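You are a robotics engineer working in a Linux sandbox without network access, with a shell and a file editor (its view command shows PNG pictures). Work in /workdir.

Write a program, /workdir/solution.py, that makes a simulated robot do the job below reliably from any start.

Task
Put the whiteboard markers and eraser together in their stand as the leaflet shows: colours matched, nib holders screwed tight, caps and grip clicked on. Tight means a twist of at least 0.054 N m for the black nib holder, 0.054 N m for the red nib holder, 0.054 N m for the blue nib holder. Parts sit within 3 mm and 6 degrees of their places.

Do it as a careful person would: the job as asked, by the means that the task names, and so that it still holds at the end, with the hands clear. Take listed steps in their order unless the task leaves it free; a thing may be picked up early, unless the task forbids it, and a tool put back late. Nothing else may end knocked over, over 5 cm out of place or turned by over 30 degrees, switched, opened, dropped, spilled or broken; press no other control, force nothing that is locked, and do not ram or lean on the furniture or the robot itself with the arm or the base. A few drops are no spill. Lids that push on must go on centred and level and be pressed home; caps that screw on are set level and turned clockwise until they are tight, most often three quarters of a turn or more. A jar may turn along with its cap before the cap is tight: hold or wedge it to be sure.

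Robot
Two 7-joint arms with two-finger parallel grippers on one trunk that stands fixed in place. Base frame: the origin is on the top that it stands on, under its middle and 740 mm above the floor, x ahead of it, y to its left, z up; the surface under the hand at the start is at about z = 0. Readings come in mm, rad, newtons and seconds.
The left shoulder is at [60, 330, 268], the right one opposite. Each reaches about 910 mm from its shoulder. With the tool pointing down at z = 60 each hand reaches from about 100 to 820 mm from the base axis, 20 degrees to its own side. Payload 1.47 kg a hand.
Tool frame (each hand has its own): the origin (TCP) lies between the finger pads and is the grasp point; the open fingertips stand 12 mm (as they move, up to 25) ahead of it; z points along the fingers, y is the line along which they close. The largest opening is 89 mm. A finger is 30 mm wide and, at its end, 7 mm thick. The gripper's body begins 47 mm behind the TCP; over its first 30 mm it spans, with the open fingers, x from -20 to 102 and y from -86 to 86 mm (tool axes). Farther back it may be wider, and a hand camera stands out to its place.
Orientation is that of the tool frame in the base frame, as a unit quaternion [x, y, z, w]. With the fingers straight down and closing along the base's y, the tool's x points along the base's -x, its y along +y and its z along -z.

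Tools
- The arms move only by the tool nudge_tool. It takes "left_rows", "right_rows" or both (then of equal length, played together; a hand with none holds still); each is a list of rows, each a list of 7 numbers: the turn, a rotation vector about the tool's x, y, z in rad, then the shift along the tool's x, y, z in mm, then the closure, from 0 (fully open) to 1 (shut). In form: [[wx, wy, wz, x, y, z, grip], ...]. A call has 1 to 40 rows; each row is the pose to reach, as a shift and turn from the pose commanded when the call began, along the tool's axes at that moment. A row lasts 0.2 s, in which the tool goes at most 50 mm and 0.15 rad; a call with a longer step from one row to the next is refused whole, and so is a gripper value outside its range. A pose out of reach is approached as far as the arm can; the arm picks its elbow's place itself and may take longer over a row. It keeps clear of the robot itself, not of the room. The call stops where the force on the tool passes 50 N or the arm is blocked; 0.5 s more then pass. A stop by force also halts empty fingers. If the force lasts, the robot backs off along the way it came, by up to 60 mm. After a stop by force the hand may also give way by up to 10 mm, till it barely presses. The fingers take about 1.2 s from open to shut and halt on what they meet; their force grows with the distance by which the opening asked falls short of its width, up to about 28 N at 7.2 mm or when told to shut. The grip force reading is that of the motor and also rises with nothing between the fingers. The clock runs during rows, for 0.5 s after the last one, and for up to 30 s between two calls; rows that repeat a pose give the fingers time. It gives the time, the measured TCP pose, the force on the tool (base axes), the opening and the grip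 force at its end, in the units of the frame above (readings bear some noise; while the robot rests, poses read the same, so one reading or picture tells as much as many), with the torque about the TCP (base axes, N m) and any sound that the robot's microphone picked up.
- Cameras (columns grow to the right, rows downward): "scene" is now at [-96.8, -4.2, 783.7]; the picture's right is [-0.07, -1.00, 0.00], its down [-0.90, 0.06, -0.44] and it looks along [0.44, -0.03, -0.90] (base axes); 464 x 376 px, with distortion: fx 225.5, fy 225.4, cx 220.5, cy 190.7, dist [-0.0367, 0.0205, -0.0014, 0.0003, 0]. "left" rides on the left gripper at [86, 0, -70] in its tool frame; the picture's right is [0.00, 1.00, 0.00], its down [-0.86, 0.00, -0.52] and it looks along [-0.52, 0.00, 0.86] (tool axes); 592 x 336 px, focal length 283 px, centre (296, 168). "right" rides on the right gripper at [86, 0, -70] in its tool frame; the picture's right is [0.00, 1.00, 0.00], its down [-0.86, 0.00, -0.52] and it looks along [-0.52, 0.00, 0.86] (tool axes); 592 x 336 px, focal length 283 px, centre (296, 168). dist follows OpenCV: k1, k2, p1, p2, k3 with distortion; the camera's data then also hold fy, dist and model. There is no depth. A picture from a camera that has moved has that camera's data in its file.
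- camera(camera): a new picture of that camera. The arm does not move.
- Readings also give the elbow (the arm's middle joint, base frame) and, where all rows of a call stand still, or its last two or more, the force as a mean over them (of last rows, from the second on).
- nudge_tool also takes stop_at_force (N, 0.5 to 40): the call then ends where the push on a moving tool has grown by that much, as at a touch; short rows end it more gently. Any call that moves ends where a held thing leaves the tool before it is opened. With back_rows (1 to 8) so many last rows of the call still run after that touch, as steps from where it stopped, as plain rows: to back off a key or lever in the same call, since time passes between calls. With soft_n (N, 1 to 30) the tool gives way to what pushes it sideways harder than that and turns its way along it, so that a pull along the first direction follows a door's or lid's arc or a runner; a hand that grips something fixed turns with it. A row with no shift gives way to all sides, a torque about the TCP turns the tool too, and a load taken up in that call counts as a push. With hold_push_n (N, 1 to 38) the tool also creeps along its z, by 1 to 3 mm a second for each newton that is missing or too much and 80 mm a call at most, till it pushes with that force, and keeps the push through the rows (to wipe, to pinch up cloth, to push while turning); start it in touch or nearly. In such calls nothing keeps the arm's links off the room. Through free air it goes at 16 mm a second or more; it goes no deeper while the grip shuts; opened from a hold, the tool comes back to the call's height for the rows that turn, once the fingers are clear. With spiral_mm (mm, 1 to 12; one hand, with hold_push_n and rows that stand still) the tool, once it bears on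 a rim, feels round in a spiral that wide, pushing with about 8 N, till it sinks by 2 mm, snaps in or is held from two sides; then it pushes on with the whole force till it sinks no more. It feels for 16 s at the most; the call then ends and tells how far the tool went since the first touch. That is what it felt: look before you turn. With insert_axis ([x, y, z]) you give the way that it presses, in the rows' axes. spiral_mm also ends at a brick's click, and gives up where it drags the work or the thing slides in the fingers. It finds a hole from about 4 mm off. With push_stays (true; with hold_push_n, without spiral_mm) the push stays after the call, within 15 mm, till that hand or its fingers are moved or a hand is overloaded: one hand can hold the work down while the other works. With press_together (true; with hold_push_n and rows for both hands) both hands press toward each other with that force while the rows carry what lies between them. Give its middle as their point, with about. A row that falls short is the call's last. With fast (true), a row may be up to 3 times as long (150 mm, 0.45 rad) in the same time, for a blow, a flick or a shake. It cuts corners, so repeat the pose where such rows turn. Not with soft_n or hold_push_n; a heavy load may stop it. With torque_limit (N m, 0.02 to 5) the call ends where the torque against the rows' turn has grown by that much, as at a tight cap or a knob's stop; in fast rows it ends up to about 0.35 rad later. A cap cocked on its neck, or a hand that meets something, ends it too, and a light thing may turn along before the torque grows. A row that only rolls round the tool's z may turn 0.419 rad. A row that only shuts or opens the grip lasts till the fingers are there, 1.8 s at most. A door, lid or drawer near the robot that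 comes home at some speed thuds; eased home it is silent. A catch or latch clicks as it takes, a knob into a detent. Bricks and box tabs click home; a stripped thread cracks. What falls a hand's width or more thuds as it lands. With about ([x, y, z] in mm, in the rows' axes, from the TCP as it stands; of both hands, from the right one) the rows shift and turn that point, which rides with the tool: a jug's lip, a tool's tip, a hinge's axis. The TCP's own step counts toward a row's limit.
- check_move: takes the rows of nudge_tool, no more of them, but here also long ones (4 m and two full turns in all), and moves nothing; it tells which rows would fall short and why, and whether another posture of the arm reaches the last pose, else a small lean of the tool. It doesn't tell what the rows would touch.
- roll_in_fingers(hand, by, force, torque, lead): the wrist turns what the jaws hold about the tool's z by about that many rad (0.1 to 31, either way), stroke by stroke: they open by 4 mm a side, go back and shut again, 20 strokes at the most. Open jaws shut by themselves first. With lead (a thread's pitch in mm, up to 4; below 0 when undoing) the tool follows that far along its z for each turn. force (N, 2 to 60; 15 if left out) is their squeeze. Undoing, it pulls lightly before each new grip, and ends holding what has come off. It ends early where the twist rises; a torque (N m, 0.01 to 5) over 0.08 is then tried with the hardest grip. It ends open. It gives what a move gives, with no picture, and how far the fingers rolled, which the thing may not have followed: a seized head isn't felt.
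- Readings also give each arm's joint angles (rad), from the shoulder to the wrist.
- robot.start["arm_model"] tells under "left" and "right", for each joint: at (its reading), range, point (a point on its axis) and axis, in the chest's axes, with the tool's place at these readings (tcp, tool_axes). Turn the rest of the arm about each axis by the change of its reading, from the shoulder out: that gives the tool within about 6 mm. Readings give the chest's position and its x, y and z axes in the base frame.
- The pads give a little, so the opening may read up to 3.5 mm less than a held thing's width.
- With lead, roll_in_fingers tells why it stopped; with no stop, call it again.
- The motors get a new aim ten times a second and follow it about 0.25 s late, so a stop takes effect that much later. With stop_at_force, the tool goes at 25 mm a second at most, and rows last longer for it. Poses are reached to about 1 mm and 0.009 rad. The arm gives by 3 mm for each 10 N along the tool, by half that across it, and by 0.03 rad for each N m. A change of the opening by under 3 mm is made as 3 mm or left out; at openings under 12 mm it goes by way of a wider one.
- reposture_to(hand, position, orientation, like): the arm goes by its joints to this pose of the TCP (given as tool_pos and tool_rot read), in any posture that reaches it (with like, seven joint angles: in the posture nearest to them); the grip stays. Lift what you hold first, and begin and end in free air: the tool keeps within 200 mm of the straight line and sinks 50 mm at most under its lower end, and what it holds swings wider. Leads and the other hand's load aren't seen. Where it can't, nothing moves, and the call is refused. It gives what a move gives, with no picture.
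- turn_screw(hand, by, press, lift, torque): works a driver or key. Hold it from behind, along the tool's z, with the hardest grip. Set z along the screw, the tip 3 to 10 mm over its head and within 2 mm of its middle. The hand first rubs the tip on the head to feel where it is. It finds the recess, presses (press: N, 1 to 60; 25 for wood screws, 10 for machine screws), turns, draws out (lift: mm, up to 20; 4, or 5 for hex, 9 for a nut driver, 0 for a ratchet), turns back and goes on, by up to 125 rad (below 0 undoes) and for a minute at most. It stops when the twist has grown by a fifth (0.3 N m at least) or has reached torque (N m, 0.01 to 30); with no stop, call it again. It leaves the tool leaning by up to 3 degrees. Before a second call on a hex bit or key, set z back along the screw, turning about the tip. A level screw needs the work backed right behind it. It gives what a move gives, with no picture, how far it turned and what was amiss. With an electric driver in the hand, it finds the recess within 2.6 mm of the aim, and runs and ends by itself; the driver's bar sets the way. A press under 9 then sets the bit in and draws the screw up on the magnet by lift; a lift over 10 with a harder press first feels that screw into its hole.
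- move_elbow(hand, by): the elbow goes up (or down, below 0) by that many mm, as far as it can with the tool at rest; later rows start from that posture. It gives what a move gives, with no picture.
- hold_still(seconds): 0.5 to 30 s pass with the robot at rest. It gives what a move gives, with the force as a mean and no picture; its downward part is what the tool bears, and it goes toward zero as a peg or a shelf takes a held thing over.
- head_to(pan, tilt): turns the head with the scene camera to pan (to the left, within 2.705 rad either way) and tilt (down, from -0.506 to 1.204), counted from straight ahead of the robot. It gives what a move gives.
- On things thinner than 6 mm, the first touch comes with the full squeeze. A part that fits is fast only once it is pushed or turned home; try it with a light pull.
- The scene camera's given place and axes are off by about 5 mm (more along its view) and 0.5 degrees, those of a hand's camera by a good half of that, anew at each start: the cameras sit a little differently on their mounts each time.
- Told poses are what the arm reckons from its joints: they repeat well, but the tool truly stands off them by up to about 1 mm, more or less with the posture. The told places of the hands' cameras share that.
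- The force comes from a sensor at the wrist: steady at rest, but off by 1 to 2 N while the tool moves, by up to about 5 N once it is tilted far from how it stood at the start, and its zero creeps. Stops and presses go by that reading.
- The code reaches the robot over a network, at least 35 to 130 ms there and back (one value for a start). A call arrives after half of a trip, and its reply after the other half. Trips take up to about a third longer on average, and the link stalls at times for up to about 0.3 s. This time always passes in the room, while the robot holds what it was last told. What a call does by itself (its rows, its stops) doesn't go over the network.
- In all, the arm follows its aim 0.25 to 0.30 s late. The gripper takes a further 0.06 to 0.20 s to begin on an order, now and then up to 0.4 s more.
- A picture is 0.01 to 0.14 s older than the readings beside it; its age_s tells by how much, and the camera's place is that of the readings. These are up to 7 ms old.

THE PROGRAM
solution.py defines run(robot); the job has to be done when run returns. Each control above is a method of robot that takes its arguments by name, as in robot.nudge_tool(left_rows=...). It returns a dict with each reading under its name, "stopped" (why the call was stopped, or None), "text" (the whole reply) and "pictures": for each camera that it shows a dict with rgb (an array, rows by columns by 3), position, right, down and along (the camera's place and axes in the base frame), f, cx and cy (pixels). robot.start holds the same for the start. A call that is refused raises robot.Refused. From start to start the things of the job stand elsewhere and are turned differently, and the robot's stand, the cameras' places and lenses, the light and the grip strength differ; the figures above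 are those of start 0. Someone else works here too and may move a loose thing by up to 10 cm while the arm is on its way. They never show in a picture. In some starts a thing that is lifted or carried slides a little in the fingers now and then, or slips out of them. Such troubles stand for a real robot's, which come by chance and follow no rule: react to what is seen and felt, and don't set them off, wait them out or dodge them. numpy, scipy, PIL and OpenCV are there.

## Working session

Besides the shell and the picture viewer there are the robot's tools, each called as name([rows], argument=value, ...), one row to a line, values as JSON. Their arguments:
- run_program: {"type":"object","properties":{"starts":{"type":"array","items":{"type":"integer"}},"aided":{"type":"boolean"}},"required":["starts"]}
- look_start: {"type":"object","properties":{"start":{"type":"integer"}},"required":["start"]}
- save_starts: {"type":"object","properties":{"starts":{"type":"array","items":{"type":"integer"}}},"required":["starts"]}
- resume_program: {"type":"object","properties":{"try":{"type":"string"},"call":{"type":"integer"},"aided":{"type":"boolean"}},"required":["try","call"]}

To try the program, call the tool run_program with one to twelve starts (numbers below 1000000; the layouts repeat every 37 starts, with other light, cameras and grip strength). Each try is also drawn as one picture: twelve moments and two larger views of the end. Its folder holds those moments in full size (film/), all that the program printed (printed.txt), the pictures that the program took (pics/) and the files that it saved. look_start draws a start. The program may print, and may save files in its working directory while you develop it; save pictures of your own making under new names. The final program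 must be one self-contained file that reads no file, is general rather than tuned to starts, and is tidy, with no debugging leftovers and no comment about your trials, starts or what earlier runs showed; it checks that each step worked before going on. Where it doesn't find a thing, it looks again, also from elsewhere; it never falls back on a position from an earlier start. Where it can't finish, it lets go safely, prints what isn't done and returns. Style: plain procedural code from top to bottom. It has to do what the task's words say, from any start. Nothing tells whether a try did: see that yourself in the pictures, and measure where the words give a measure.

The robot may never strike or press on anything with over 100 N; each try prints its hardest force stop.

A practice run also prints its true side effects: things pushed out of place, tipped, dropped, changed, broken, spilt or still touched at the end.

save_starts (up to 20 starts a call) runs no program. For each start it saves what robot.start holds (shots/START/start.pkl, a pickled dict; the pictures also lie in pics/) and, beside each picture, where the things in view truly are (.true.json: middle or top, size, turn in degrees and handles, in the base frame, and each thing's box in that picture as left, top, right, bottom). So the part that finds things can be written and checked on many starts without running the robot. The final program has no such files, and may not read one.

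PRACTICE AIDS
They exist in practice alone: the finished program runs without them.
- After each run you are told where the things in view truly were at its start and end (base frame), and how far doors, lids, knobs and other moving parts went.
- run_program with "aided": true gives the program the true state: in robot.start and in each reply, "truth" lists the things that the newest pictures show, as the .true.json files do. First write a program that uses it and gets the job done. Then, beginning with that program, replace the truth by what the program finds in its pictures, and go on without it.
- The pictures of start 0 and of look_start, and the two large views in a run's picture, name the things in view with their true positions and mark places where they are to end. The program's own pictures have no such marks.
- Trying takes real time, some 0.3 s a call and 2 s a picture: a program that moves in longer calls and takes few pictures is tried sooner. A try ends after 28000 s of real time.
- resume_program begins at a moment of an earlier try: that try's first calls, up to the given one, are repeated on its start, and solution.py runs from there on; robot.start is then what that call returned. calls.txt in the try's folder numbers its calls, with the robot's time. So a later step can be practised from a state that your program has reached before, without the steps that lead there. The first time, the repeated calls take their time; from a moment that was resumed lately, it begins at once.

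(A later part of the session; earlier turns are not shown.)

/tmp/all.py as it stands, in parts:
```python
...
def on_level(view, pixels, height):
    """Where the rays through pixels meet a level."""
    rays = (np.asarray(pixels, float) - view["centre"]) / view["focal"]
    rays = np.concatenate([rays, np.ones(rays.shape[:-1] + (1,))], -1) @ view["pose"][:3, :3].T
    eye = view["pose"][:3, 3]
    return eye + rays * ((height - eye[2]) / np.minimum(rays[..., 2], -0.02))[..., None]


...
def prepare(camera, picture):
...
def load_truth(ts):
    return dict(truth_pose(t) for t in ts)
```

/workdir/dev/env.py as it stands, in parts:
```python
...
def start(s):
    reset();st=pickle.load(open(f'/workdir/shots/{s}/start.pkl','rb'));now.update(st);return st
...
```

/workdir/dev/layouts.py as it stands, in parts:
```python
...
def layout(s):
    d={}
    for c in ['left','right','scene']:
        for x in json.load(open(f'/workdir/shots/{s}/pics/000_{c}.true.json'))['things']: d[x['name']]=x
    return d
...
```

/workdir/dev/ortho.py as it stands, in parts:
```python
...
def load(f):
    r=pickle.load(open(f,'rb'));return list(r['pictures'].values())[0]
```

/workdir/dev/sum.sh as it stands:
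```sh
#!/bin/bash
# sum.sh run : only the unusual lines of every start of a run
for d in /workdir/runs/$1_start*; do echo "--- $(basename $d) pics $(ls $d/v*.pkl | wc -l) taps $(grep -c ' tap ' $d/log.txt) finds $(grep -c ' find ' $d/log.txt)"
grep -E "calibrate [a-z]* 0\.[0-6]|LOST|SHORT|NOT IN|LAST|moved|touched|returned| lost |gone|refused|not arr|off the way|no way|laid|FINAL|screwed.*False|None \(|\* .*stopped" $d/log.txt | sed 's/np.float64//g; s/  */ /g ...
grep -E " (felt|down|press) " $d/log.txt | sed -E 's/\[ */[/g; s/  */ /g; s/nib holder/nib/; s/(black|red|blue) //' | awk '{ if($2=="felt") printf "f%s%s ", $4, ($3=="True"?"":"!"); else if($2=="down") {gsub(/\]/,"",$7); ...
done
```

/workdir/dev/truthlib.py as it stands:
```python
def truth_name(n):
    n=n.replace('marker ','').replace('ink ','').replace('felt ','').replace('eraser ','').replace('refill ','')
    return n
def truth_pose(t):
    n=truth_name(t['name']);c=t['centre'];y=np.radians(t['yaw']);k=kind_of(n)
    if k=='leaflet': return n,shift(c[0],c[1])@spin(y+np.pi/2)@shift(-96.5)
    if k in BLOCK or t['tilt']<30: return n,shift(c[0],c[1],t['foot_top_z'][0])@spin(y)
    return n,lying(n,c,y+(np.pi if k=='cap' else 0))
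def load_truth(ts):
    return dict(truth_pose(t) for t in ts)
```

run_program(starts=[100,101,102,103,105,106,110,112,122,133], aided=true)

```text
start 100: the program ran to its end; ended at 1652 s after 973 calls; force stops 2, the hardest at 50 N; side effects: none; picture: runs/039_start100/film.png
truly, at the start (base frame, mm): marker stand middle [407.0, -31.0, 18.0], turned -94.0 degrees; black marker barrel middle [165.0, 74.0, 48.0], turned -109.0 degrees; black ink cartridge middle [201.0, 3.0, 49.0], turned -109.0 degrees; red marker barrel middle [148.0, 21.0, 48.0], turned -109.0 degrees; red ink cartridge middle [236.0, 108.0, 49.0], turned -109.0 degrees; blue marker barrel middle [183.0, 126.0, 48.0], turned -109.0 degrees; blue ink cartridge middle [218.0, 55.0, 49.0], turned -109.0 degrees; felt pad middle [221.0, -275.0, 9.0], turned -65.0 degrees; black nib holder middle [384.0, -650.0, 9.0], turned 54.0 degrees; black marker cap middle [266.0, -408.0, 11.0], turned -174.0 degrees; red nib holder middle [269.0, -140.0, 9.0], turned 92.0 degrees; red marker cap middle [349.0, -306.0, 11.0], turned 173.0 degrees; blue nib holder middle [333.0, -377.0, 9.0], turned -41.0 degrees; blue marker cap middle [116.0, -464.0, 11.0], turned -47.0 degrees; eraser grip middle [315.0, -512.0, 10.0], turned -165.0 degrees; refill rack middle [192.0, 65.0, 15.0], turned -109.0 degrees
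truly, at the end (base frame, mm): marker stand middle [407.0, -30.0, 18.0], turned -94.0 degrees; black marker barrel middle [423.0, 89.0, 51.0], turned -123.0 degrees; red marker barrel middle [420.0, 31.0, 51.0], turned 60.0 degrees; blue marker barrel middle [416.0, -27.0, 51.0], turned 74.0 degrees; felt pad middle [401.0, -119.0, 40.0], turned -94.0 degrees; black nib holder middle [384.0, -650.0, 9.0], turned 54.0 degrees; black marker cap middle [266.0, -408.0, 11.0], turned -174.0 degrees; red marker cap middle [420.0, 31.0, 123.0], turned -172.0 degrees; blue nib holder middle [416.0, -27.0, 110.0], turned 147.0 degrees; blue marker cap middle [416.0, -27.0, 123.0], turned 154.0 degrees; eraser grip middle [401.0, -119.0, 55.0], turned 86.0 degrees
Not done: black nib holder, black cap

start 101: the program ran to its end; ended at 2430 s after 1604 calls; force stops 1, the hardest at 51 N; side effects: none; picture: runs/039_start101/film.png
truly, at the start (base frame, mm): marker stand middle [275.0, 50.0, 18.0], turned -90.0 degrees; black marker barrel middle [249.0, 372.0, 48.0], turned -63.0 degrees; black ink cartridge middle [324.0, 348.0, 49.0], turned -63.0 degrees; red marker barrel middle [274.0, 323.0, 48.0], turned -63.0 degrees; blue ink cartridge middle [299.0, 397.0, 49.0], turned -63.0 degrees; felt pad middle [470.0, -99.0, 9.0], turned -165.0 degrees; black nib holder middle [160.0, 83.0, 9.0], turned -36.0 degrees; black marker cap middle [268.0, -142.0, 11.0], turned -105.0 degrees; red nib holder middle [372.0, 7.0, 9.0], turned 164.0 degrees; red marker cap middle [584.0, -88.0, 11.0], turned 41.0 degrees; blue nib holder middle [217.0, -236.0, 9.0], turned 166.0 degrees; blue marker cap middle [121.0, -171.0, 11.0], turned -3.0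 degrees; eraser grip middle [402.0, -243.0, 10.0], turned -41.0 degrees; leaflet middle [594.0, 188.0, 133.0], turned -90.0 degrees; refill rack middle [274.0, 385.0, 15.0], turned -63.0 degrees
truly, at the end (base frame, mm): marker stand middle [266.0, 53.0, 18.0], turned -90.0 degrees; black marker barrel middle [274.0, 173.0, 51.0], turned 130.0 degrees; red marker barrel middle [274.0, 115.0, 51.0], turned 154.0 degrees; blue marker barrel middle [340.0, 21.0, 32.0], turned 113.0 degrees; felt pad middle [331.0, -98.0, 9.0], turned -122.0 degrees; black marker cap middle [274.0, 173.0, 123.0], turned -33.0 degrees; red marker cap middle [274.0, 115.0, 123.0], turned -178.0 degrees; blue nib holder middle [395.0, 42.0, 9.0], turned -59.0 degrees; blue marker cap middle [121.0, -171.0, 11.0], turned -3.0 degrees; eraser grip middle [381.0, -130.0, 18.0], turned 24.0 degrees
Not done: blue nib holder, blue cap, grip

start 102: the program ran to its end; ended at 1247 s after 770 calls; force stops 0; side effects: none; picture: runs/039_start102/film.png
truly, at the start (base frame, mm): marker stand middle [279.0, -55.0, 18.0], turned 91.0 degrees; black marker barrel middle [277.0, 310.0, 48.0], turned -79.0 degrees; black ink cartridge middle [343.0, 267.0, 49.0], turned -79.0 degrees; red marker barrel middle [288.0, 256.0, 48.0], turned -79.0 degrees; red ink cartridge middle [321.0, 375.0, 49.0], turned -79.0 degrees; blue marker barrel middle [266.0, 364.0, 48.0], turned -79.0 degrees; blue ink cartridge middle [332.0, 321.0, 49.0], turned -79.0 degrees; felt pad middle [388.0, 153.0, 9.0], turned -79.0 degrees; black nib holder middle [339.0, -291.0, 9.0], turned 39.0 degrees; black marker cap middle [363.0, -225.0, 11.0], turned -124.0 degrees; red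 nib holder middle [156.0, -115.0, 9.0], turned 36.0 degrees; red marker cap middle [218.0, -430.0, 11.0], turned 79.0 degrees; blue nib holder middle [180.0, -15.0, 9.0], turned -122.0 degrees; blue marker cap middle [354.0, -107.0, 11.0], turned -146.0 degrees; eraser grip middle [517.0, -227.0, 10.0], turned 64.0 degrees; leaflet middle [601.0, 97.0, 133.0], turned -88.0 degrees
truly, at the end (base frame, mm): marker stand middle [278.0, -58.0, 18.0], turned 91.0 degrees; black marker barrel middle [272.0, -179.0, 51.0], turned 91.0 degrees; red marker barrel middle [271.0, -121.0, 51.0], turned 94.0 degrees; blue marker barrel middle [270.0, -62.0, 51.0], turned 43.0 degrees; felt pad middle [275.0, 29.0, 40.0], turned 91.0 degrees; black marker cap middle [272.0, -179.0, 123.0], turned -61.0 degrees; red marker cap middle [271.0, -121.0, 123.0], turned 149.0 degrees; blue nib holder middle [270.0, -62.0, 110.0], turned -124.0 degrees; blue marker cap middle [270.0, -62.0, 123.0], turned 166.0 degrees; eraser grip middle [275.0, 29.0, 55.0], turned 91.0 degrees
The markers and the eraser are together in their stand.

start 103: the program ran to its end; ended at 965 s after 648 calls; force stops 0; side effects: none; picture: runs/039_start103/film.png
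truly, at the start (base frame, mm): marker stand middle [367.0, 284.0, 18.0], turned 168.0 degrees; black marker barrel middle [665.0, 171.0, 48.0], turned -167.0 degrees; black ink cartridge middle [624.0, 105.0, 49.0], turned -167.0 degrees; red marker barrel middle [612.0, 159.0, 48.0], turned -167.0 degrees; red ink cartridge middle [731.0, 129.0, 49.0], turned -167.0 degrees; blue marker barrel middle [719.0, 184.0, 48.0], turned -167.0 degrees; blue ink cartridge middle [678.0, 117.0, 49.0], turned -167.0 degrees; felt pad middle [443.0, 46.0, 9.0], turned -81.0 degrees; black nib holder middle [249.0, -103.0, 9.0], turned -72.0 degrees; black marker cap middle [342.0, -61.0, 11.0], turned 3.0 degrees; red nib holder middle [592.0, -20.0, 9.0], turned 108.0 degrees; red marker cap middle [382.0, -127.0, 11.0], turned -5.0 degrees; blue nib holder middle [191.0, 101.0, 9.0], turned 11.0 degrees; blue marker cap middle [484.0, 135.0, 11.0], turned -3.0 degrees; eraser grip middle [193.0, -206.0, 10.0], turned 140.0 degrees; refill rack middle [671.0, 144.0, 15.0], turned -167.0 degrees
truly, at the end (base frame, mm): marker stand middle [367.0, 284.0, 18.0], turned 168.0 degrees; black marker barrel middle [482.0, 251.0, 51.0], turned 64.0 degrees; red marker barrel middle [426.0, 264.0, 51.0], turned 20.0 degrees; blue marker barrel middle [369.0, 276.0, 51.0], turned 21.0 degrees; felt pad middle [280.0, 303.0, 40.0], turned -12.0 degrees; black marker cap middle [482.0, 251.0, 123.0], turned 114.0 degrees; red marker cap middle [426.0, 264.0, 123.0], turned 92.0 degrees; blue marker cap middle [369.0, 276.0, 123.0], turned -73.0 degrees; eraser grip middle [280.0, 303.0, 55.0], turned -12.0 degrees; leaflet middle [620.0, -269.0, 133.0], turned -176.0 degrees
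The markers and the eraser are together in their stand.

start 105: the program ran to its end; ended at 1085 s after 694 calls; force stops 0; side effects: none; picture: runs/039_start105/film.png
truly, at the start (base frame, mm): marker stand middle [275.0, 62.0, 18.0], turned 2.0 degrees; black marker barrel middle [320.0, 212.0, 48.0], turned -52.0 degrees; black ink cartridge middle [398.0, 204.0, 49.0], turned -52.0 degrees; red marker barrel middle [354.0, 169.0, 48.0], turned -52.0 degrees; red ink cartridge middle [331.0, 290.0, 49.0], turned -52.0 degrees; blue marker barrel middle [287.0, 256.0, 48.0], turned -52.0 degrees; blue ink cartridge middle [365.0, 247.0, 49.0], turned -52.0 degrees; felt pad middle [473.0, -41.0, 9.0], turned -94.0 degrees; black marker cap middle [237.0, -332.0, 11.0], turned 128.0 degrees; red nib holder middle [274.0, -135.0, 9.0], turned -134.0 degrees; red marker cap middle [495.0, -356.0, 11.0], turned -101.0 degrees; blue nib holder middle [398.0, -251.0, 9.0], turned 8.0 degrees; blue marker cap middle [340.0, -98.0, 11.0], turned 53.0 degrees; eraser grip middle [349.0, -472.0, 10.0], turned -78.0 degrees; refill rack middle [343.0, 230.0, 15.0], turned -52.0 degrees; leaflet middle [628.0, 28.0, 133.0], turned -95.0 degrees
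truly, at the end (base frame, mm): marker stand middle [275.0, 62.0, 18.0], turned 2.0 degrees; black marker barrel middle [155.0, 66.0, 51.0], turned 160.0 degrees; red marker barrel middle [213.0, 68.0, 51.0], turned 140.0 degrees; blue marker barrel middle [271.0, 70.0, 51.0], turned 149.0 degrees; black nib holder middle [155.0, 66.0, 110.0], turned -161.0 degrees; black marker cap middle [155.0, 66.0, 123.0], turned -58.0 degrees; red nib holder middle [213.0, 68.0, 110.0], turned -128.0 degrees; red marker cap middle [213.0, 68.0, 123.0], turned 6.0 degrees; blue nib holder middle [271.0, 70.0, 110.0], turned -172.0 degrees; blue marker cap middle [271.0, 70.0, 123.0], turned 13.0 degrees; eraser grip middle [363.0, 64.0, 55.0], turned 2.0 degrees
The markers and the eraser are together in their stand.

start 106: the program ran to its end; ended at 947 s after 615 calls; force stops 0; side effects: none; picture: runs/039_start106/film.png
truly, at the start (base frame, mm): marker stand middle [275.0, -50.0, 18.0], turned -90.0 degrees; black marker barrel middle [286.0, 220.0, 48.0], turned -56.0 degrees; black ink cartridge middle [364.0, 206.0, 49.0], turned -56.0 degrees; red marker barrel middle [317.0, 175.0, 48.0], turned -56.0 degrees; red ink cartridge middle [302.0, 297.0, 49.0], turned -56.0 degrees; blue marker barrel middle [256.0, 266.0, 48.0], turned -56.0 degrees; blue ink cartridge middle [333.0, 251.0, 49.0], turned -56.0 degrees; felt pad middle [390.0, -249.0, 9.0], turned -132.0 degrees; black nib holder middle [149.0, -212.0, 9.0], turned 164.0 degrees; black marker cap middle [154.0, -39.0, 11.0], turned -131.0 degrees; red nib holder middle [425.0, -46.0, 9.0], turned 115.0 degrees; red marker cap middle [392.0, -121.0, 11.0], turned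 -63.0 degrees; blue nib holder middle [92.0, -60.0, 9.0], turned -86.0 degrees; blue marker cap middle [364.0, 46.0, 11.0], turned 124.0 degrees; eraser grip middle [360.0, -412.0, 10.0], turned 31.0 degrees; leaflet middle [625.0, -57.0, 133.0], turned -94.0 degrees
truly, at the end (base frame, mm): marker stand middle [274.0, -52.0, 18.0], turned -90.0 degrees; black marker barrel middle [281.0, 68.0, 51.0], turned 148.0 degrees; red marker barrel middle [282.0, 10.0, 51.0], turned 147.0 degrees; blue marker barrel middle [282.0, -49.0, 51.0], turned 72.0 degrees; felt pad middle [274.0, -140.0, 40.0], turned 90.0 degrees; black marker cap middle [281.0, 68.0, 123.0], turned -30.0 degrees; red marker cap middle [282.0, 10.0, 123.0], turned -36.0 degrees; blue nib holder middle [282.0, -49.0, 110.0], turned 5.0 degrees; blue marker cap middle [282.0, -49.0, 123.0], turned 157.0 degrees; eraser grip middle [274.0, -140.0, 55.0], turned 90.0 degrees
The markers and the eraser are together in their stand.

start 110: the program crashed; ended at 0 s after 0 calls; force stops 0; side effects: none; picture: runs/039_start110/film.png
truly, at the start (base frame, mm): marker stand middle [225.0, 100.0, 18.0], turned -90.0 degrees; black marker barrel middle [316.0, 362.0, 48.0], turned -69.0 degrees; black ink cartridge middle [388.0, 331.0, 49.0], turned -69.0 degrees; red marker barrel middle [336.0, 311.0, 48.0], turned -69.0 degrees; red ink cartridge middle [348.0, 434.0, 49.0], turned -69.0 degrees; blue marker barrel middle [296.0, 413.0, 48.0], turned -69.0 degrees; blue ink cartridge middle [368.0, 383.0, 49.0], turned -69.0 degrees; felt pad middle [342.0, 88.0, 9.0], turned -33.0 degrees; black nib holder middle [337.0, -48.0, 9.0], turned -14.0 degrees;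 black marker cap middle [53.0, -208.0, 11.0], turned -9.0 degrees; red nib holder middle [266.0, -283.0, 9.0], turned -135.0 degrees; red marker cap middle [140.0, 22.0, 11.0], turned 63.0 degrees; blue nib holder middle [323.0, -227.0, 9.0], turned -57.0 degrees; blue marker cap middle [310.0, -167.0, 11.0], turned 57.0 degrees; eraser grip middle [508.0, -129.0, 10.0], turned 128.0 degrees; leaflet middle [550.0, 272.0, 133.0], turned -88.0 degrees
truly, at the end (base frame, mm): marker stand middle [225.0, 100.0, 18.0], turned -90.0 degrees; black marker barrel middle [316.0, 362.0, 48.0], turned -69.0 degrees; black ink cartridge middle [388.0, 331.0, 49.0], turned -69.0 degrees; red marker barrel middle [336.0, 311.0, 48.0], turned -69.0 degrees; red ink cartridge middle [348.0, 434.0, 49.0], turned -69.0 degrees; blue marker barrel middle [296.0, 413.0, 48.0], turned -69.0 degrees; blue ink cartridge middle [368.0, 383.0, 49.0], turned -69.0 degrees; felt pad middle [342.0, 88.0, 9.0], turned -33.0 degrees; black nib holder middle [337.0, -48.0, 9.0], turned -14.0 degrees; black marker cap middle [53.0, -208.0, 11.0], turned -9.0 degrees; red nib holder middle [266.0, -283.0, 9.0], turned -135.0 degrees; red marker cap middle [140.0, 22.0, 11.0], turned 63.0 degrees; blue nib holder middle [323.0, -227.0, 9.0], turned -57.0 degrees; blue marker cap middle [310.0, -167.0, 11.0], turned 57.0 degrees; eraser grip middle [508.0, -129.0, 10.0], turned 128.0 degrees; leaflet middle [550.0, 272.0, 133.0], turned -88.0 degrees
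Traceback (most recent call last):
  File "solution.py", line 2114, in run
    get_bearings(robot)
    ~~~~~~~~~~~~^^^^^^^
  File "solution.py", line 2056, in get_bearings
    find_table(views)
    ~~~~~~~~~~^^^^^^^
  File "solution.py", line 992, in find_table
    top = (wood > 0) & (labels == np.bincount(labels[wood > 0]).argmax())
                                  ~~~~~~~~~~~~~~~~~~~~~~~~~~~~~~~~~~~~^^
ValueError: attempt to get argmax of an empty sequence

start 112: the program ran to its end; ended at 1541 s after 924 calls; force stops 0; side effects: none; picture: runs/039_start112/film.png
truly, at the start (base frame, mm): marker stand middle [186.0, -234.0, 18.0], turned 97.0 degrees; black marker barrel middle [183.0, -515.0, 48.0], turned 89.0 degrees; black ink cartridge middle [128.0, -459.0, 49.0], turned 89.0 degrees; red marker barrel middle [184.0, -460.0, 48.0], turned 89.0 degrees; red ink cartridge middle [126.0, -569.0, 49.0], turned 89.0 degrees; blue marker barrel middle [182.0, -570.0, 48.0], turned 89.0 degrees; blue ink cartridge middle [127.0, -514.0, 49.0], turned 89.0 degrees; felt pad middle [376.0, -12.0, 9.0], turned -101.0 degrees; black nib holder middle [158.0, -39.0, 9.0], turned -176.0 degrees; black marker cap middle [93.0, 80.0, 11.0], turned -17.0 degrees; red nib holder middle [79.0, -38.0, 9.0], turned 167.0 degrees; red marker cap middle [-35.0, -108.0, 11.0], turned -61.0 degrees; blue nib holder middle [350.0, 114.0, 9.0], turned -47.0 degrees; blue marker cap middle [11.0, -234.0, 11.0], turned 88.0 degrees; eraser grip middle [190.0, 88.0, 10.0], turned -58.0 degrees; refill rack middle [155.0, -515.0, 15.0], turned 89.0 degrees
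truly, at the end (base frame, mm): marker stand middle [186.0, -234.0, 18.0], turned 97.0 degrees; black marker barrel middle [192.0, -354.0, 51.0], turned -22.0 degrees; red marker barrel middle [185.0, -296.0, 51.0], turned -28.0 degrees; blue marker barrel middle [178.0, -239.0, 51.0], turned 43.0 degrees; felt pad middle [176.0, -146.0, 40.0], turned 97.0 degrees; red marker cap middle [185.0, -296.0, 123.0], turned 36.0 degrees; blue nib holder middle [178.0, -239.0, 110.0], turned -129.0 degrees; blue marker cap middle [178.0, -239.0, 123.0], turned 44.0 degrees; eraser grip middle [176.0, -146.0, 55.0], turned -83.0 degrees
The markers and the eraser are together in their stand.

start 122: the program ran to its end; ended at 1231 s after 759 calls; force stops 0; side effects: none; picture: runs/039_start122/film.png
truly, at the start (base frame, mm): marker stand middle [137.0, 77.0, 18.0], turned 81.0 degrees; black marker barrel middle [302.0, 337.0, 48.0], turned -69.0 degrees; black ink cartridge middle [374.0, 306.0, 49.0], turned -69.0 degrees; red marker barrel middle [322.0, 286.0, 48.0], turned -69.0 degrees; red ink cartridge middle [335.0, 409.0, 49.0], turned -69.0 degrees; blue ink cartridge middle [355.0, 357.0, 49.0], turned -69.0 degrees; felt pad middle [370.0, 67.0, 9.0], turned -5.0 degrees; black nib holder middle [284.0, -158.0, 9.0], turned -48.0 degrees; black marker cap middle [302.0, -58.0, 11.0], turned 150.0 degrees; red nib holder middle [402.0, -88.0, 9.0], turned -110.0 degrees; red marker cap middle [401.0, -186.0, 11.0], turned 87.0 degrees; blue nib holder middle [58.0, -148.0, 9.0], turned -49.0 degrees; blue marker cap middle [265.0, 105.0, 11.0], turned -151.0 degrees; eraser grip middle [155.0, -250.0, 10.0], turned 173.0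 degrees; refill rack middle [328.0, 347.0, 15.0], turned -69.0 degrees; leaflet middle [608.0, 204.0, 133.0], turned -81.0 degrees
truly, at the end (base frame, mm): marker stand middle [135.0, 80.0, 18.0], turned 79.0 degrees; black marker barrel middle [105.0, -37.0, 51.0], turned 19.0 degrees; red marker barrel middle [116.0, 20.0, 51.0], turned 113.0 degrees; blue marker barrel middle [126.0, 77.0, 51.0], turned 116.0 degrees; felt pad middle [150.0, 166.0, 40.0], turned -101.0 degrees; black marker cap middle [105.0, -37.0, 123.0], turned -1.0 degrees; red marker cap middle [116.0, 20.0, 123.0], turned -15.0 degrees; blue marker cap middle [126.0, 77.0, 123.0], turned -13.0 degrees; eraser grip middle [150.0, 166.0, 55.0], turned -101.0 degrees
The markers and the eraser are together in their stand.

start 133: the program ran to its end; ended at 981 s after 651 calls; force stops 0; side effects: none; picture: runs/039_start133/film.png
truly, at the start (base frame, mm): marker stand middle [227.0, 92.0, 18.0], turned -87.0 degrees; black marker barrel middle [300.0, 403.0, 48.0], turned -92.0 degrees; black ink cartridge middle [354.0, 346.0, 49.0], turned -92.0 degrees; red marker barrel middle [298.0, 348.0, 48.0], turned -92.0 degrees; red ink cartridge middle [358.0, 456.0, 49.0], turned -92.0 degrees; blue marker barrel middle [302.0, 458.0, 48.0], turned -92.0 degrees; blue ink cartridge middle [356.0, 401.0, 49.0], turned -92.0 degrees; felt pad middle [393.0, -83.0, 9.0], turned -97.0 degrees; black nib holder middle [278.0, -146.0, 9.0], turned -47.0 degrees; black marker cap middle [239.0, -357.0, 11.0], turned -61.0 degrees; red nib holder middle [309.0, 36.0, 9.0], turned 72.0 degrees; red marker cap middle [149.0, -116.0, 11.0], turned -161.0 degrees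; blue nib holder middle [18.0, -148.0, 9.0], turned 45.0 degrees; blue marker cap middle [102.0, 107.0, 11.0], turned -40.0 degrees; eraser grip middle [359.0, -226.0, 10.0], turned 107.0 degrees; refill rack middle [328.0, 402.0, 15.0], turned -92.0 degrees
truly, at the end (base frame, mm): marker stand middle [227.0, 92.0, 18.0], turned -87.0 degrees; black marker barrel middle [227.0, 212.0, 51.0], turned 49.0 degrees; red marker barrel middle [231.0, 154.0, 51.0], turned 64.0 degrees; blue marker barrel middle [234.0, 96.0, 51.0], turned 64.0 degrees; felt pad middle [232.0, 4.0, 40.0], turned 93.0 degrees; black nib holder middle [227.0, 212.0, 110.0], turned -116.0 degrees; black marker cap middle [227.0, 212.0, 123.0], turned 34.0 degrees; red nib holder middle [231.0, 154.0, 110.0], turned 163.0 degrees; red marker cap middle [231.0, 154.0, 123.0], turned -28.0 degrees; blue nib holder middle [234.0, 96.0, 110.0], turned 167.0 degrees; blue marker cap middle [234.0, 96.0, 123.0], turned -26.0 degrees; eraser grip middle [232.0, 4.0, 55.0], turned 93.0 degrees
The markers and the eraser are together in their stand.
```

```bash
cd /workdir; ls runs/039_start110 | head; N=40 W=130 dev/sum.sh 039 | awk '/start100|start101/{p=1} /start102/{p=0} p'
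```

```text
film
film.png
log.txt
pics
printed.txt
solution.py
--- 039_start100 pics 107 taps 53 finds 54
 108.8 *  (right hand): it sank and bears again, or is held from two sides []
 144.6 *  (right hand): it sank and bears again, or is held from two sides []
 178.6 *  (right hand): it sank and bears again, or is held from two sides []
 308.6 plan black nib holder None (0.0, (0.22), (0.25))
 317.1 moved black nib holder [ -72.61 -166.45 14.79] [ -85.15 -110.33 14.79]
 422.5 gone black nib holder [-68.68 181.69 14.79]
 542.4 plan black nib holder None (0.6, (0.85), (1.1))
 554.3 plan black nib holder None (0.3, (0.56), (0.56))
 583.9 no way left [ 1. -0.61 1.76 2.63 -0.31 0.79 2.21] [-1.6 0.1 0. 1.55 0. 1.35 2.21]
 657.4 plan black nib holder None (2.4, (1.0), (1.0))
 664.6 gone black nib holder [-75.45 124.82 14.79]
1041.0 gone black nib holder [ -72.47 -164.03 14.79]
1095.2 moved black nib holder [ -74.97 -127.85 14.79] [ -81.62 -184.56 14.79]
1404.9 plan blue cap None (0.0, (0.28), (0.56))
1430.3 laid blue cap [ 245.95 -118.75 10.5 ]
1637.8 *  (right hand): the force on the tool passed its limit at 50 N (the readings are from after the stop) []
1642.5 *  (right hand): the force on the tool passed its limit at 50 N (the readings are from after the stop) []
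1652.3 FINAL ('black cap 528.9/-94.5', 11)
bar28 bar1 bar28 bar-0 bar27 bar-0 car0 car70 car-0 car70 car1 f0.2 nib1 nib-1 f0.7 nib2 nib0 cap15 cap-2 P1 cap-1 P1 f0.0 pad0 f0.2 gri3 gri-0 P1 
--- 039_start101 pics 175 taps 302 finds 52
 418.4 plan red nib holder None (0.2, (0.39), (0.82))
 447.2 laid red nib holder [376.92 11.03 14.79]
 744.3 laid blue nib holder [376.26 130.92 14.79]
 918.7 laid blue nib holder [368.32 -27.75 14.79]
1092.3 NOT IN PLACE blue nib holder
1272.7 moved blue nib holder [-80.51 632.06 14.79] [-78.63 652.93 14.79]
1416.7 gone blue nib holder [282.57 14.14 50.79]
1416.7 moved blue nib holder [282.57 14.14 50.79] [394.53 39.51 14.79]
1436.5 gone blue nib holder [394.53 39.51 14.79]
1457.4 plan blue nib holder None (0.6, (0.52), (0.96))
1496.5 moved black cap [ 269.1 -125.83 10.5 ] [ 262.78 -160.27 10.5 ]
1660.9 laid pad [380. -10. 0.]
1686.1 laid pad [380. -10. 0.]
1711.0 laid pad [380. -10. 0.]
1735.0 laid pad [380. -10. 0.]
1903.1 laid grip [380. 110. 0.]
2098.8 *  (left hand): the force on the tool passed its limit at 51 N (the readings are from after the stop) []
2156.1 laid grip [380. 110. 0.]
2218.9 laid grip [380. 110. 0.]
2280.1 laid grip [380. 110. 0.]
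2338.1 laid grip [ 380. -130. 0.]
2430.2 FINAL ('blue barrel 112.1/2.5 pad 90.5/-31.0 blue nib holder 110.1/-73.2 blue cap 265.8/-94.5 grip 149.2/-45.0', 10)
bar0 bar-1 bar24 bar-0 car-1 car-0 car-1 f-0.1 nib-0 f-5.8! nib6 nib-0 f-3.4 nib6 nib5 f10.5 nib-3 nib-4 f3.1 nib22 f17.0 nib9 f17.1 nib8 f17.8 nib8 f15.9 nib7 f14.8 nib8 nib6 nib5 nib4 nib2 nib-1 cap-2 P1 cap-2 P1 f18.9 pad4 f18.2 pad5 pad4 pad2 f4.9 gri2 f4.2 gri2 f3.3 gri3 gri1 P0 P-1 f-5.9! gri-5 f-5.1! gri-5 f-5.0! gri-5 f-5.8! gri-5 f-5.8! gri-5 f-5.5! gri-5 f-5.9! gri-6 f-6.0! gri-5 f-5.6! ls: cannot access '/workdir/runs/039_start110/v*.pkl': No such file or directory
```

save_starts(starts=[110])

```text
shots/110: start.pkl, pics/000_scene.true.json, pics/000_right.true.json, pics/000_left.true.json
```

```bash
cd /workdir; python3 - <<'EOF'
import cv2,numpy as np,pickle
st=pickle.load(open('shots/110/start.pkl','rb'))
ims=[st['pictures'][c]['rgb'][:,:,::-1] for c in('scene','left','right')]
S=np.zeros((376+336,1184,3),np.uint8);S[:376,:464]=ims[0];S[376:,:592]=ims[1];S[376:,592:]=ims[2]
d=pickle.load(open('runs/039_start100/v001.pkl','rb'))
S[:336,592:]=cv2.imdecode(d['picture']['rgb'],1)[:,:,::-1]
cv2.imwrite('view/a.png',S)
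for c in('scene','left','right'):
    r=st['pictures'][c]['rgb'].reshape(-1,3).astype(float)+1
    h=cv2.GaussianBlur(st['pictures'][c]['rgb'].astype(np.float32),(0,0),.7).reshape(-1,3)+1
    H,xe,ye=np.histogram2d(h[:,0]/h[:,1],h[:,2]/h[:,1],[np.arange(.8,2,.02),np.arange(.3,1.3,.02)]); i,j=np.unravel_index(H.argmax(),H.shape); print(c,xe[i],ye[j],H.max()/len(h),np.median(h,0))
EOF
```

```text
scene 0.9600000000000002 0.7800000000000005 0.031381832355099046 [ 96.66757  111.00108  120.767166]
left 0.9400000000000002 0.9800000000000006 0.20588501447876448 [101.08873  86.43324  64.88464]
right 0.9800000000000002 0.9400000000000006 0.14004182754182753 [130.19275 111.3039   79.59105]
```

View /workdir/view/a.png

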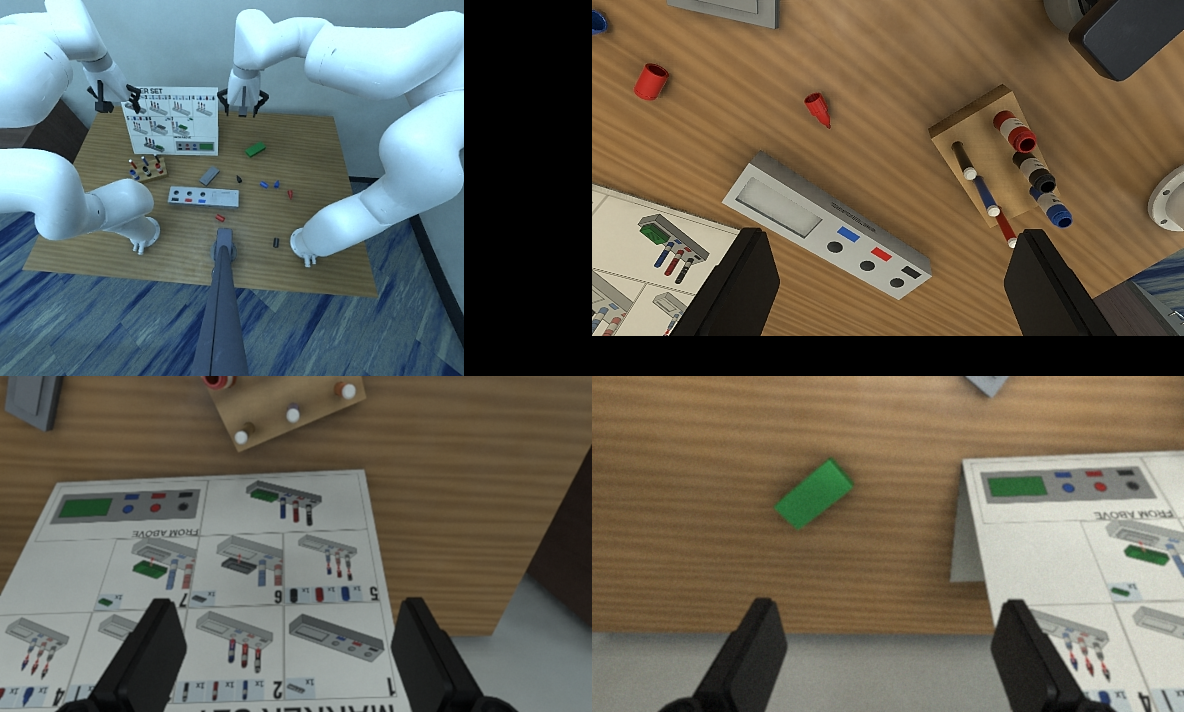

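save_starts(starts=[200,201,202,203,204,205,206,207,208,209,210,211,212,213,214,215,216,217,218,219])

```text
shots/200: start.pkl, pics/000_scene.true.json, pics/000_right.true.json, pics/000_left.true.json
shots/201: start.pkl, pics/000_scene.true.json, pics/000_right.true.json, pics/000_left.true.json
shots/202: start.pkl, pics/000_scene.true.json, pics/000_right.true.json, pics/000_left.true.json
shots/203: start.pkl, pics/000_scene.true.json, pics/000_right.true.json, pics/000_left.true.json
shots/204: start.pkl, pics/000_scene.true.json, pics/000_right.true.json, pics/000_left.true.json
shots/205: start.pkl, pics/000_scene.true.json, pics/000_right.true.json, pics/000_left.true.json
shots/206: start.pkl, pics/000_scene.true.json, pics/000_right.true.json, pics/000_left.true.json
shots/207: start.pkl, pics/000_scene.true.json, pics/000_right.true.json, pics/000_left.true.json
shots/208: start.pkl, pics/000_scene.true.json, pics/000_right.true.json, pics/000_left.true.json
shots/209: start.pkl, pics/000_scene.true.json, pics/000_right.true.json, pics/000_left.true.json
shots/210: start.pkl, pics/000_scene.true.json, pics/000_right.true.json, pics/000_left.true.json
shots/211: start.pkl, pics/000_scene.true.json, pics/000_right.true.json, pics/000_left.true.json
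shots/212: start.pkl, pics/000_scene.true.json, pics/000_right.true.json, pics/000_left.true.json
shots/213: start.pkl, pics/000_scene.true.json, pics/000_right.true.json, pics/000_left.true.json
shots/214: start.pkl, pics/000_scene.true.json, pics/000_right.true.json, pics/000_left.true.json
shots/215: start.pkl, pics/000_scene.true.json, pics/000_right.true.json, pics/000_left.true.json
shots/216: start.pkl, pics/000_scene.true.json, pics/000_right.true.json, pics/000_left.true.json
shots/217: start.pkl, pics/000_scene.true.json, pics/000_right.true.json, pics/000_left.true.json
shots/218: start.pkl, pics/000_scene.true.json, pics/000_right.true.json, pics/000_left.true.json
shots/219: start.pkl, pics/000_scene.true.json, pics/000_right.true.json, pics/000_left.true.json
```

save_starts(starts=[220,221,222,223,224,225,226,227,228,229,230,231,232,233,234,235,236,237,238,239])

```text
shots/220: start.pkl, pics/000_scene.true.json, pics/000_right.true.json, pics/000_left.true.json
shots/221: start.pkl, pics/000_scene.true.json, pics/000_right.true.json, pics/000_left.true.json
shots/222: start.pkl, pics/000_scene.true.json, pics/000_right.true.json, pics/000_left.true.json
shots/223: start.pkl, pics/000_scene.true.json, pics/000_right.true.json, pics/000_left.true.json
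shots/224: start.pkl, pics/000_scene.true.json, pics/000_right.true.json, pics/000_left.true.json
shots/225: start.pkl, pics/000_scene.true.json, pics/000_right.true.json, pics/000_left.true.json
shots/226: start.pkl, pics/000_scene.true.json, pics/000_right.true.json, pics/000_left.true.json
shots/227: start.pkl, pics/000_scene.true.json, pics/000_right.true.json, pics/000_left.true.json
shots/228: start.pkl, pics/000_scene.true.json, pics/000_right.true.json, pics/000_left.true.json
shots/229: start.pkl, pics/000_scene.true.json, pics/000_right.true.json, pics/000_left.true.json
shots/230: start.pkl, pics/000_scene.true.json, pics/000_right.true.json, pics/000_left.true.json
shots/231: start.pkl, pics/000_scene.true.json, pics/000_right.true.json, pics/000_left.true.json
shots/232: start.pkl, pics/000_scene.true.json, pics/000_right.true.json, pics/000_left.true.json
shots/233: start.pkl, pics/000_scene.true.json, pics/000_right.true.json, pics/000_left.true.json
shots/234: start.pkl, pics/000_scene.true.json, pics/000_right.true.json, pics/000_left.true.json
shots/235: start.pkl, pics/000_scene.true.json, pics/000_right.true.json, pics/000_left.true.json
shots/236: start.pkl, pics/000_scene.true.json, pics/000_right.true.json, pics/000_left.true.json
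shots/237: start.pkl, pics/000_scene.true.json, pics/000_right.true.json, pics/000_left.true.json
shots/238: start.pkl, pics/000_scene.true.json, pics/000_right.true.json, pics/000_left.true.json
shots/239: start.pkl, pics/000_scene.true.json, pics/000_right.true.json, pics/000_left.true.json
```

save_starts(starts=[240,241,242,243,244,245,246,247,248,249,250,251,252,253,254,255,256,257,258,259])

```text
shots/240: start.pkl, pics/000_scene.true.json, pics/000_right.true.json, pics/000_left.true.json
shots/241: start.pkl, pics/000_scene.true.json, pics/000_right.true.json, pics/000_left.true.json
shots/242: start.pkl, pics/000_scene.true.json, pics/000_right.true.json, pics/000_left.true.json
shots/243: start.pkl, pics/000_scene.true.json, pics/000_right.true.json, pics/000_left.true.json
shots/244: start.pkl, pics/000_scene.true.json, pics/000_right.true.json, pics/000_left.true.json
shots/245: start.pkl, pics/000_scene.true.json, pics/000_right.true.json, pics/000_left.true.json
shots/246: start.pkl, pics/000_scene.true.json, pics/000_right.true.json, pics/000_left.true.json
shots/247: start.pkl, pics/000_scene.true.json, pics/000_right.true.json, pics/000_left.true.json
shots/248: start.pkl, pics/000_scene.true.json, pics/000_right.true.json, pics/000_left.true.json
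shots/249: start.pkl, pics/000_scene.true.json, pics/000_right.true.json, pics/000_left.true.json
shots/250: start.pkl, pics/000_scene.true.json, pics/000_right.true.json, pics/000_left.true.json
shots/251: start.pkl, pics/000_scene.true.json, pics/000_right.true.json, pics/000_left.true.json
shots/252: start.pkl, pics/000_scene.true.json, pics/000_right.true.json, pics/000_left.true.json
shots/253: start.pkl, pics/000_scene.true.json, pics/000_right.true.json, pics/000_left.true.json
shots/254: start.pkl, pics/000_scene.true.json, pics/000_right.true.json, pics/000_left.true.json
shots/255: start.pkl, pics/000_scene.true.json, pics/000_right.true.json, pics/000_left.true.json
shots/256: start.pkl, pics/000_scene.true.json, pics/000_right.true.json, pics/000_left.true.json
shots/257: start.pkl, pics/000_scene.true.json, pics/000_right.true.json, pics/000_left.true.json
shots/258: start.pkl, pics/000_scene.true.json, pics/000_right.true.json, pics/000_left.true.json
shots/259: start.pkl, pics/000_scene.true.json, pics/000_right.true.json, pics/000_left.true.json
```

save_starts(starts=[260,261,262,263,264,265,266,267,268,269,270,271,272,273,274,275,276,277,278,279])

```text
shots/260: start.pkl, pics/000_scene.true.json, pics/000_right.true.json, pics/000_left.true.json
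shots/261: start.pkl, pics/000_scene.true.json, pics/000_right.true.json, pics/000_left.true.json
shots/262: start.pkl, pics/000_scene.true.json, pics/000_right.true.json, pics/000_left.true.json
shots/263: start.pkl, pics/000_scene.true.json, pics/000_right.true.json, pics/000_left.true.json
shots/264: start.pkl, pics/000_scene.true.json, pics/000_right.true.json, pics/000_left.true.json
shots/265: start.pkl, pics/000_scene.true.json, pics/000_right.true.json, pics/000_left.true.json
shots/266: start.pkl, pics/000_scene.true.json, pics/000_right.true.json, pics/000_left.true.json
shots/267: start.pkl, pics/000_scene.true.json, pics/000_right.true.json, pics/000_left.true.json
shots/268: start.pkl, pics/000_scene.true.json, pics/000_right.true.json, pics/000_left.true.json
shots/269: start.pkl, pics/000_scene.true.json, pics/000_right.true.json, pics/000_left.true.json
shots/270: start.pkl, pics/000_scene.true.json, pics/000_right.true.json, pics/000_left.true.json
shots/271: start.pkl, pics/000_scene.true.json, pics/000_right.true.json, pics/000_left.true.json
shots/272: start.pkl, pics/000_scene.true.json, pics/000_right.true.json, pics/000_left.true.json
shots/273: start.pkl, pics/000_scene.true.json, pics/000_right.true.json, pics/000_left.true.json
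shots/274: start.pkl, pics/000_scene.true.json, pics/000_right.true.json, pics/000_left.true.json
shots/275: start.pkl, pics/000_scene.true.json, pics/000_right.true.json, pics/000_left.true.json
shots/276: start.pkl, pics/000_scene.true.json, pics/000_right.true.json, pics/000_left.true.json
shots/277: start.pkl, pics/000_scene.true.json, pics/000_right.true.json, pics/000_left.true.json
shots/278: start.pkl, pics/000_scene.true.json, pics/000_right.true.json, pics/000_left.true.json
shots/279: start.pkl, pics/000_scene.true.json, pics/000_right.true.json, pics/000_left.true.json
```

```bash
cd /workdir; cat dev/layouts.py | head -30; cat > dev/t_cast.py <<'EOF'
exec(open('/workdir/dev/env.py').read())
import os
note=lambda *a:None
rows=[]
for s in sorted(int(x) for x in os.listdir('/workdir/shots') if x.isdigit()):
    st=start(s); L=load_truth(layout(s%37).values())
    for c in ('scene','left','right'):
        v=prepare(c,st['pictures'][c]); pic=st['pictures'][c]; rgb=pic['rgb']
        if 'dist' in pic:
            lens=np.array([[v['focal'][0],0,v['centre'][0]],[0,v['focal'][1],v['centre'][1]],[0,0,1]]); rgb=cv2.undistort(rgb,lens,np.array(pic['dist'],float))
        sm=cv2.GaussianBlur(rgb.astype(np.float32),(0,0),.7)+1
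        px=np.stack(np.meshgrid(*map(np.arange,v['seen'].shape[::-1])),-1); P=on_level(v,px,0)
        ok=(v['seen']>.5)&(P[...,0]>50)&(P[...,0]<520)&(abs(P[...,1])<480)
        if ok.sum()<2000: rows.append((s,c,np.nan,np.nan,np.nan,0)); continue
        w=np.log(sm[ok]); ch=w[:,[0,2]]-w[:,1:2]; warm=ch[:,0]-ch[:,1]; top=warm>np.percentile(warm,75)-.15
        m=np.median(sm[ok][top],0); rows.append((s,c,m[0]/m[1],m[2]/m[1],m[1],ok.mean()))
pickle.dump(rows,open('/tmp/cast.pkl','wb'))
for c in('scene','left','right'):
    a=np.array([r[2:5] for r in rows if r[1]==c]); print(c,np.isnan(a[:,0]).sum()); print(np.nanpercentile(a,[0,2,10,50,90,98,100],axis=0).T)
print([(r[0],r[1],round(r[2],2),round(r[3],2),int(r[4])) for r in rows if r[2]==r[2] and not(1.18<r[2]<1.5 and .52<r[3]<.74)])
EOF
python3 dev/t_cast.py
```

```text
import json,pickle,numpy as np
def layout(s):
    d={}
    for c in ['left','right','scene']:
        for x in json.load(open(f'/workdir/shots/{s}/pics/000_{c}.true.json'))['things']: d[x['name']]=x
    return d
if __name__=='__main__':
    import cv2
    S=np.full((5*330,8*390,3),255,np.uint8)
    for s in range(37):
        d=layout(s); st=pickle.load(open(f'/workdir/shots/{s}/start.pkl','rb'))
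        im=np.full((330,390,3),245,np.uint8)
        k=0.3
        P=lambda x,y:(int(195-y*k),int(250-x*k))
        for y in (330,-330): cv2.circle(im,P(60,y),int(65*k),(120,120,120),-1)
        cv2.circle(im,P(0,0),int(50*k),(120,90,90),-1)
        for n,x in d.items():
            col=(0,0,255) if n.startswith('red') else (255,0,0) if n.startswith('blue') else (0,150,0) if 'grip' in n else (0,0,0)
            a=np.radians(x['yaw']); c=np.array(x['centre'][:2]); sx,sy=x['size'][:2]
            if x['tilt']>45 and 'leaflet' not in n: sx=x['size'][2]
            pts=[c+np.array([np.cos(a),np.sin(a)])*sx/2*i+np.array([-np.sin(a),np.cos(a)])*sy/2*j for i,j in((1,1),(1,-1),(-1,-1),(-1,1))]
            cv2.polylines(im,[np.array([P(*p) for p in pts])],True,col,1)
        for h in('left','right'):
            p=st[h+'_tool_pos']; cv2.drawMarker(im,P(p[0],p[1]),(0,160,255))
        cv2.putText(im,str(s),(5,20),0,0.7,(0,0,0),2)
        cv2.rectangle(im,(0,0),(389,329),(0,0,0))
        S[(s//8)*330:(s//8+1)*330,(s%8)*390:(s%8+1)*390]=im
        print(s,len(d),st['left_tool_pos'],st['right_tool_pos'],st['pictures']['scene']['position'],st['pictures']['scene']['f'],st['pictures']['left']['f'],st['pictures']['right']['f'],st['head pan, tilt'], d.get('leaflet',{}).get('centre'),d.get('leaflet',{}).get('size'),d.get('leaflet',{}).get('yaw'))
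    cv2.imwrite('/workdir/view/a.png',S[:,:1560]);cv2.imwrite('/workdir/view/b.png',S[:1320,1560:])
scene 0
[[  0.98   1.21   1.25   1.3    1.37   1.41   1.47]
 [  0.6    0.6    0.62   0.66   0.68   0.7    0.81]
 [ 60.41  68.18  72.77  82.38  95.12 104.56 119.82]]
left 0
[[  1.19   1.22   1.25   1.31   1.36   1.39   1.43]
 [  0.59   0.61   0.62   0.66   0.68   0.72   0.73]
 [ 61.32  73.04  77.96  92.4  113.03 119.93 130.09]]
right 1
[[  1.02   1.21   1.23   1.3    1.37   1.4    1.42]
 [  0.6    0.61   0.62   0.66   0.69   0.71   0.92]
 [ 61.16  67.41  77.54  89.13 108.53 120.28 170.45]]
[(30, 'right', np.float32(1.02), np.float32(0.92), 170), (110, 'scene', np.float32(0.98), np.float32(0.81), 95), (266, 'scene', np.float32(1.16), np.float32(0.67), 78)]
```

```bash
cd /workdir; cat > dev/t_bal.py <<'EOF'
exec(open('/workdir/dev/env.py').read())
import os
def old(smooth):
    red, green, blue = smooth.transpose(2, 0, 1)
    wooden = (red > 1.13 * green) & (red < 1.6 * green) & (blue > 0.48 * green) & (blue < 0.78 * green) & (green > 35)
    return (np.median(smooth[wooden], 0) if wooden.any() else np.full(3,np.nan)), wooden.mean()
def new(smooth):
    red, green, blue = smooth[::2, ::2].reshape(-1, 3).T
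    warmth = np.where((green > 35) & (red < 2.1 * green), np.log(red / blue), -9)
    levels = np.arange(-0.1, 1.4, 0.04)
    shares = (abs(warmth - levels[:, None]) < 0.12).mean(1)
    peak = levels[np.argmax(shares * np.exp(4 * levels) * (shares > 0.06))]
    w = abs(warmth - peak) < 0.25
    return np.median(np.c_[red, green, blue][w], 0), shares.max()
R=[]
def test(tag,rgb):
    sm=cv2.GaussianBlur(rgb.astype(np.float32),(0,0),.7)+1
    (a,sa),(b,sb)=old(sm),new(sm); R.append((tag,a,sa,b,sb))
for s in sorted(int(x) for x in os.listdir('/workdir/shots') if x.isdigit()):
    st=start(s)
    for c in ('scene','left','right'): test(f'{s}{c}',st['pictures'][c]['rgb'])
for f in sorted(glob.glob('/workdir/runs/039*/v*.pkl')):
    d=pickle.load(open(f,'rb')); test(f[14:]+d['camera'],cv2.imdecode(d['picture']['rgb'],1))
D=np.array([np.log(r[3]/r[1]) for r in R if r[2]>.08]); print(np.percentile(D,[0,1,10,50,90,99,100],axis=0)); print(np.percentile(D[:,0]-D[:,2],[0,1,10,50,90,99,100]))
for t,a,sa,b,sb in R:
    if sa<.08 or abs(np.log(b/a)).max()>.1: print(t,a/a[1],int(a[1]) if a[1]==a[1] else 0,'%.2f'%sa,b/b[1],int(b[1]),'%.2f'%sb)
for run in('100','101','103'):
  for c in('left','right'):
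    a=np.array([r[3] for r in R if 'start'+run in r[0] and r[0].endswith(c) and r[2]>.08])
    if len(a): print(run,c,np.percentile(np.log(a[:,0]/a[:,2]),[0,10,50,90,100]),np.percentile(a[:,1],[0,50,100]))
EOF
python3 dev/t_bal.py
```

```text
[[-0.03 -0.03 -0.03]
 [-0.01 -0.01 -0.02]
 [-0.   -0.   -0.01]
 [ 0.   -0.   -0.  ]
 [ 0.    0.    0.  ]
 [ 0.02  0.03  0.05]
 [ 0.07  0.08  0.14]]
[-0.08 -0.03 -0.    0.    0.01  0.01  0.02]
110scene [1.29 1.   0.76] 52 0.00 [0.97 1.   0.81] 97 0.18
039_start112/v017.pklright [1.24 1.   0.73] 101 0.35 [1.21 1.   0.77] 108 0.37
039_start112/v031.pklright [1.21 1.   0.75] 107 0.26 [1.19 1.   0.77] 116 0.47
039_start112/v057.pklleft [1.19 1.   0.71] 118 0.46 [1.16 1.   0.74] 126 0.51
039_start112/v072.pklleft [1.2  1.   0.69] 93 0.51 [1.17 1.   0.74] 101 0.56
100 left [0.67 0.7  0.72 0.76 0.78] [ 83.32  96.54 109.85]
100 right [0.63 0.69 0.73 0.78 0.79] [66.61 77.56 92.25]
101 left [0.53 0.55 0.61 0.63 0.65] [ 75.65  93.28 114.31]
101 right [0.57 0.64 0.67 0.7  0.71] [67.35 79.08 96.55]
103 left [0.54 0.57 0.65 0.67 0.68] [ 74.73  94.2  105.88]
103 right [0.56 0.58 0.62 0.65 0.67] [103.01 113.64 127.59]
```

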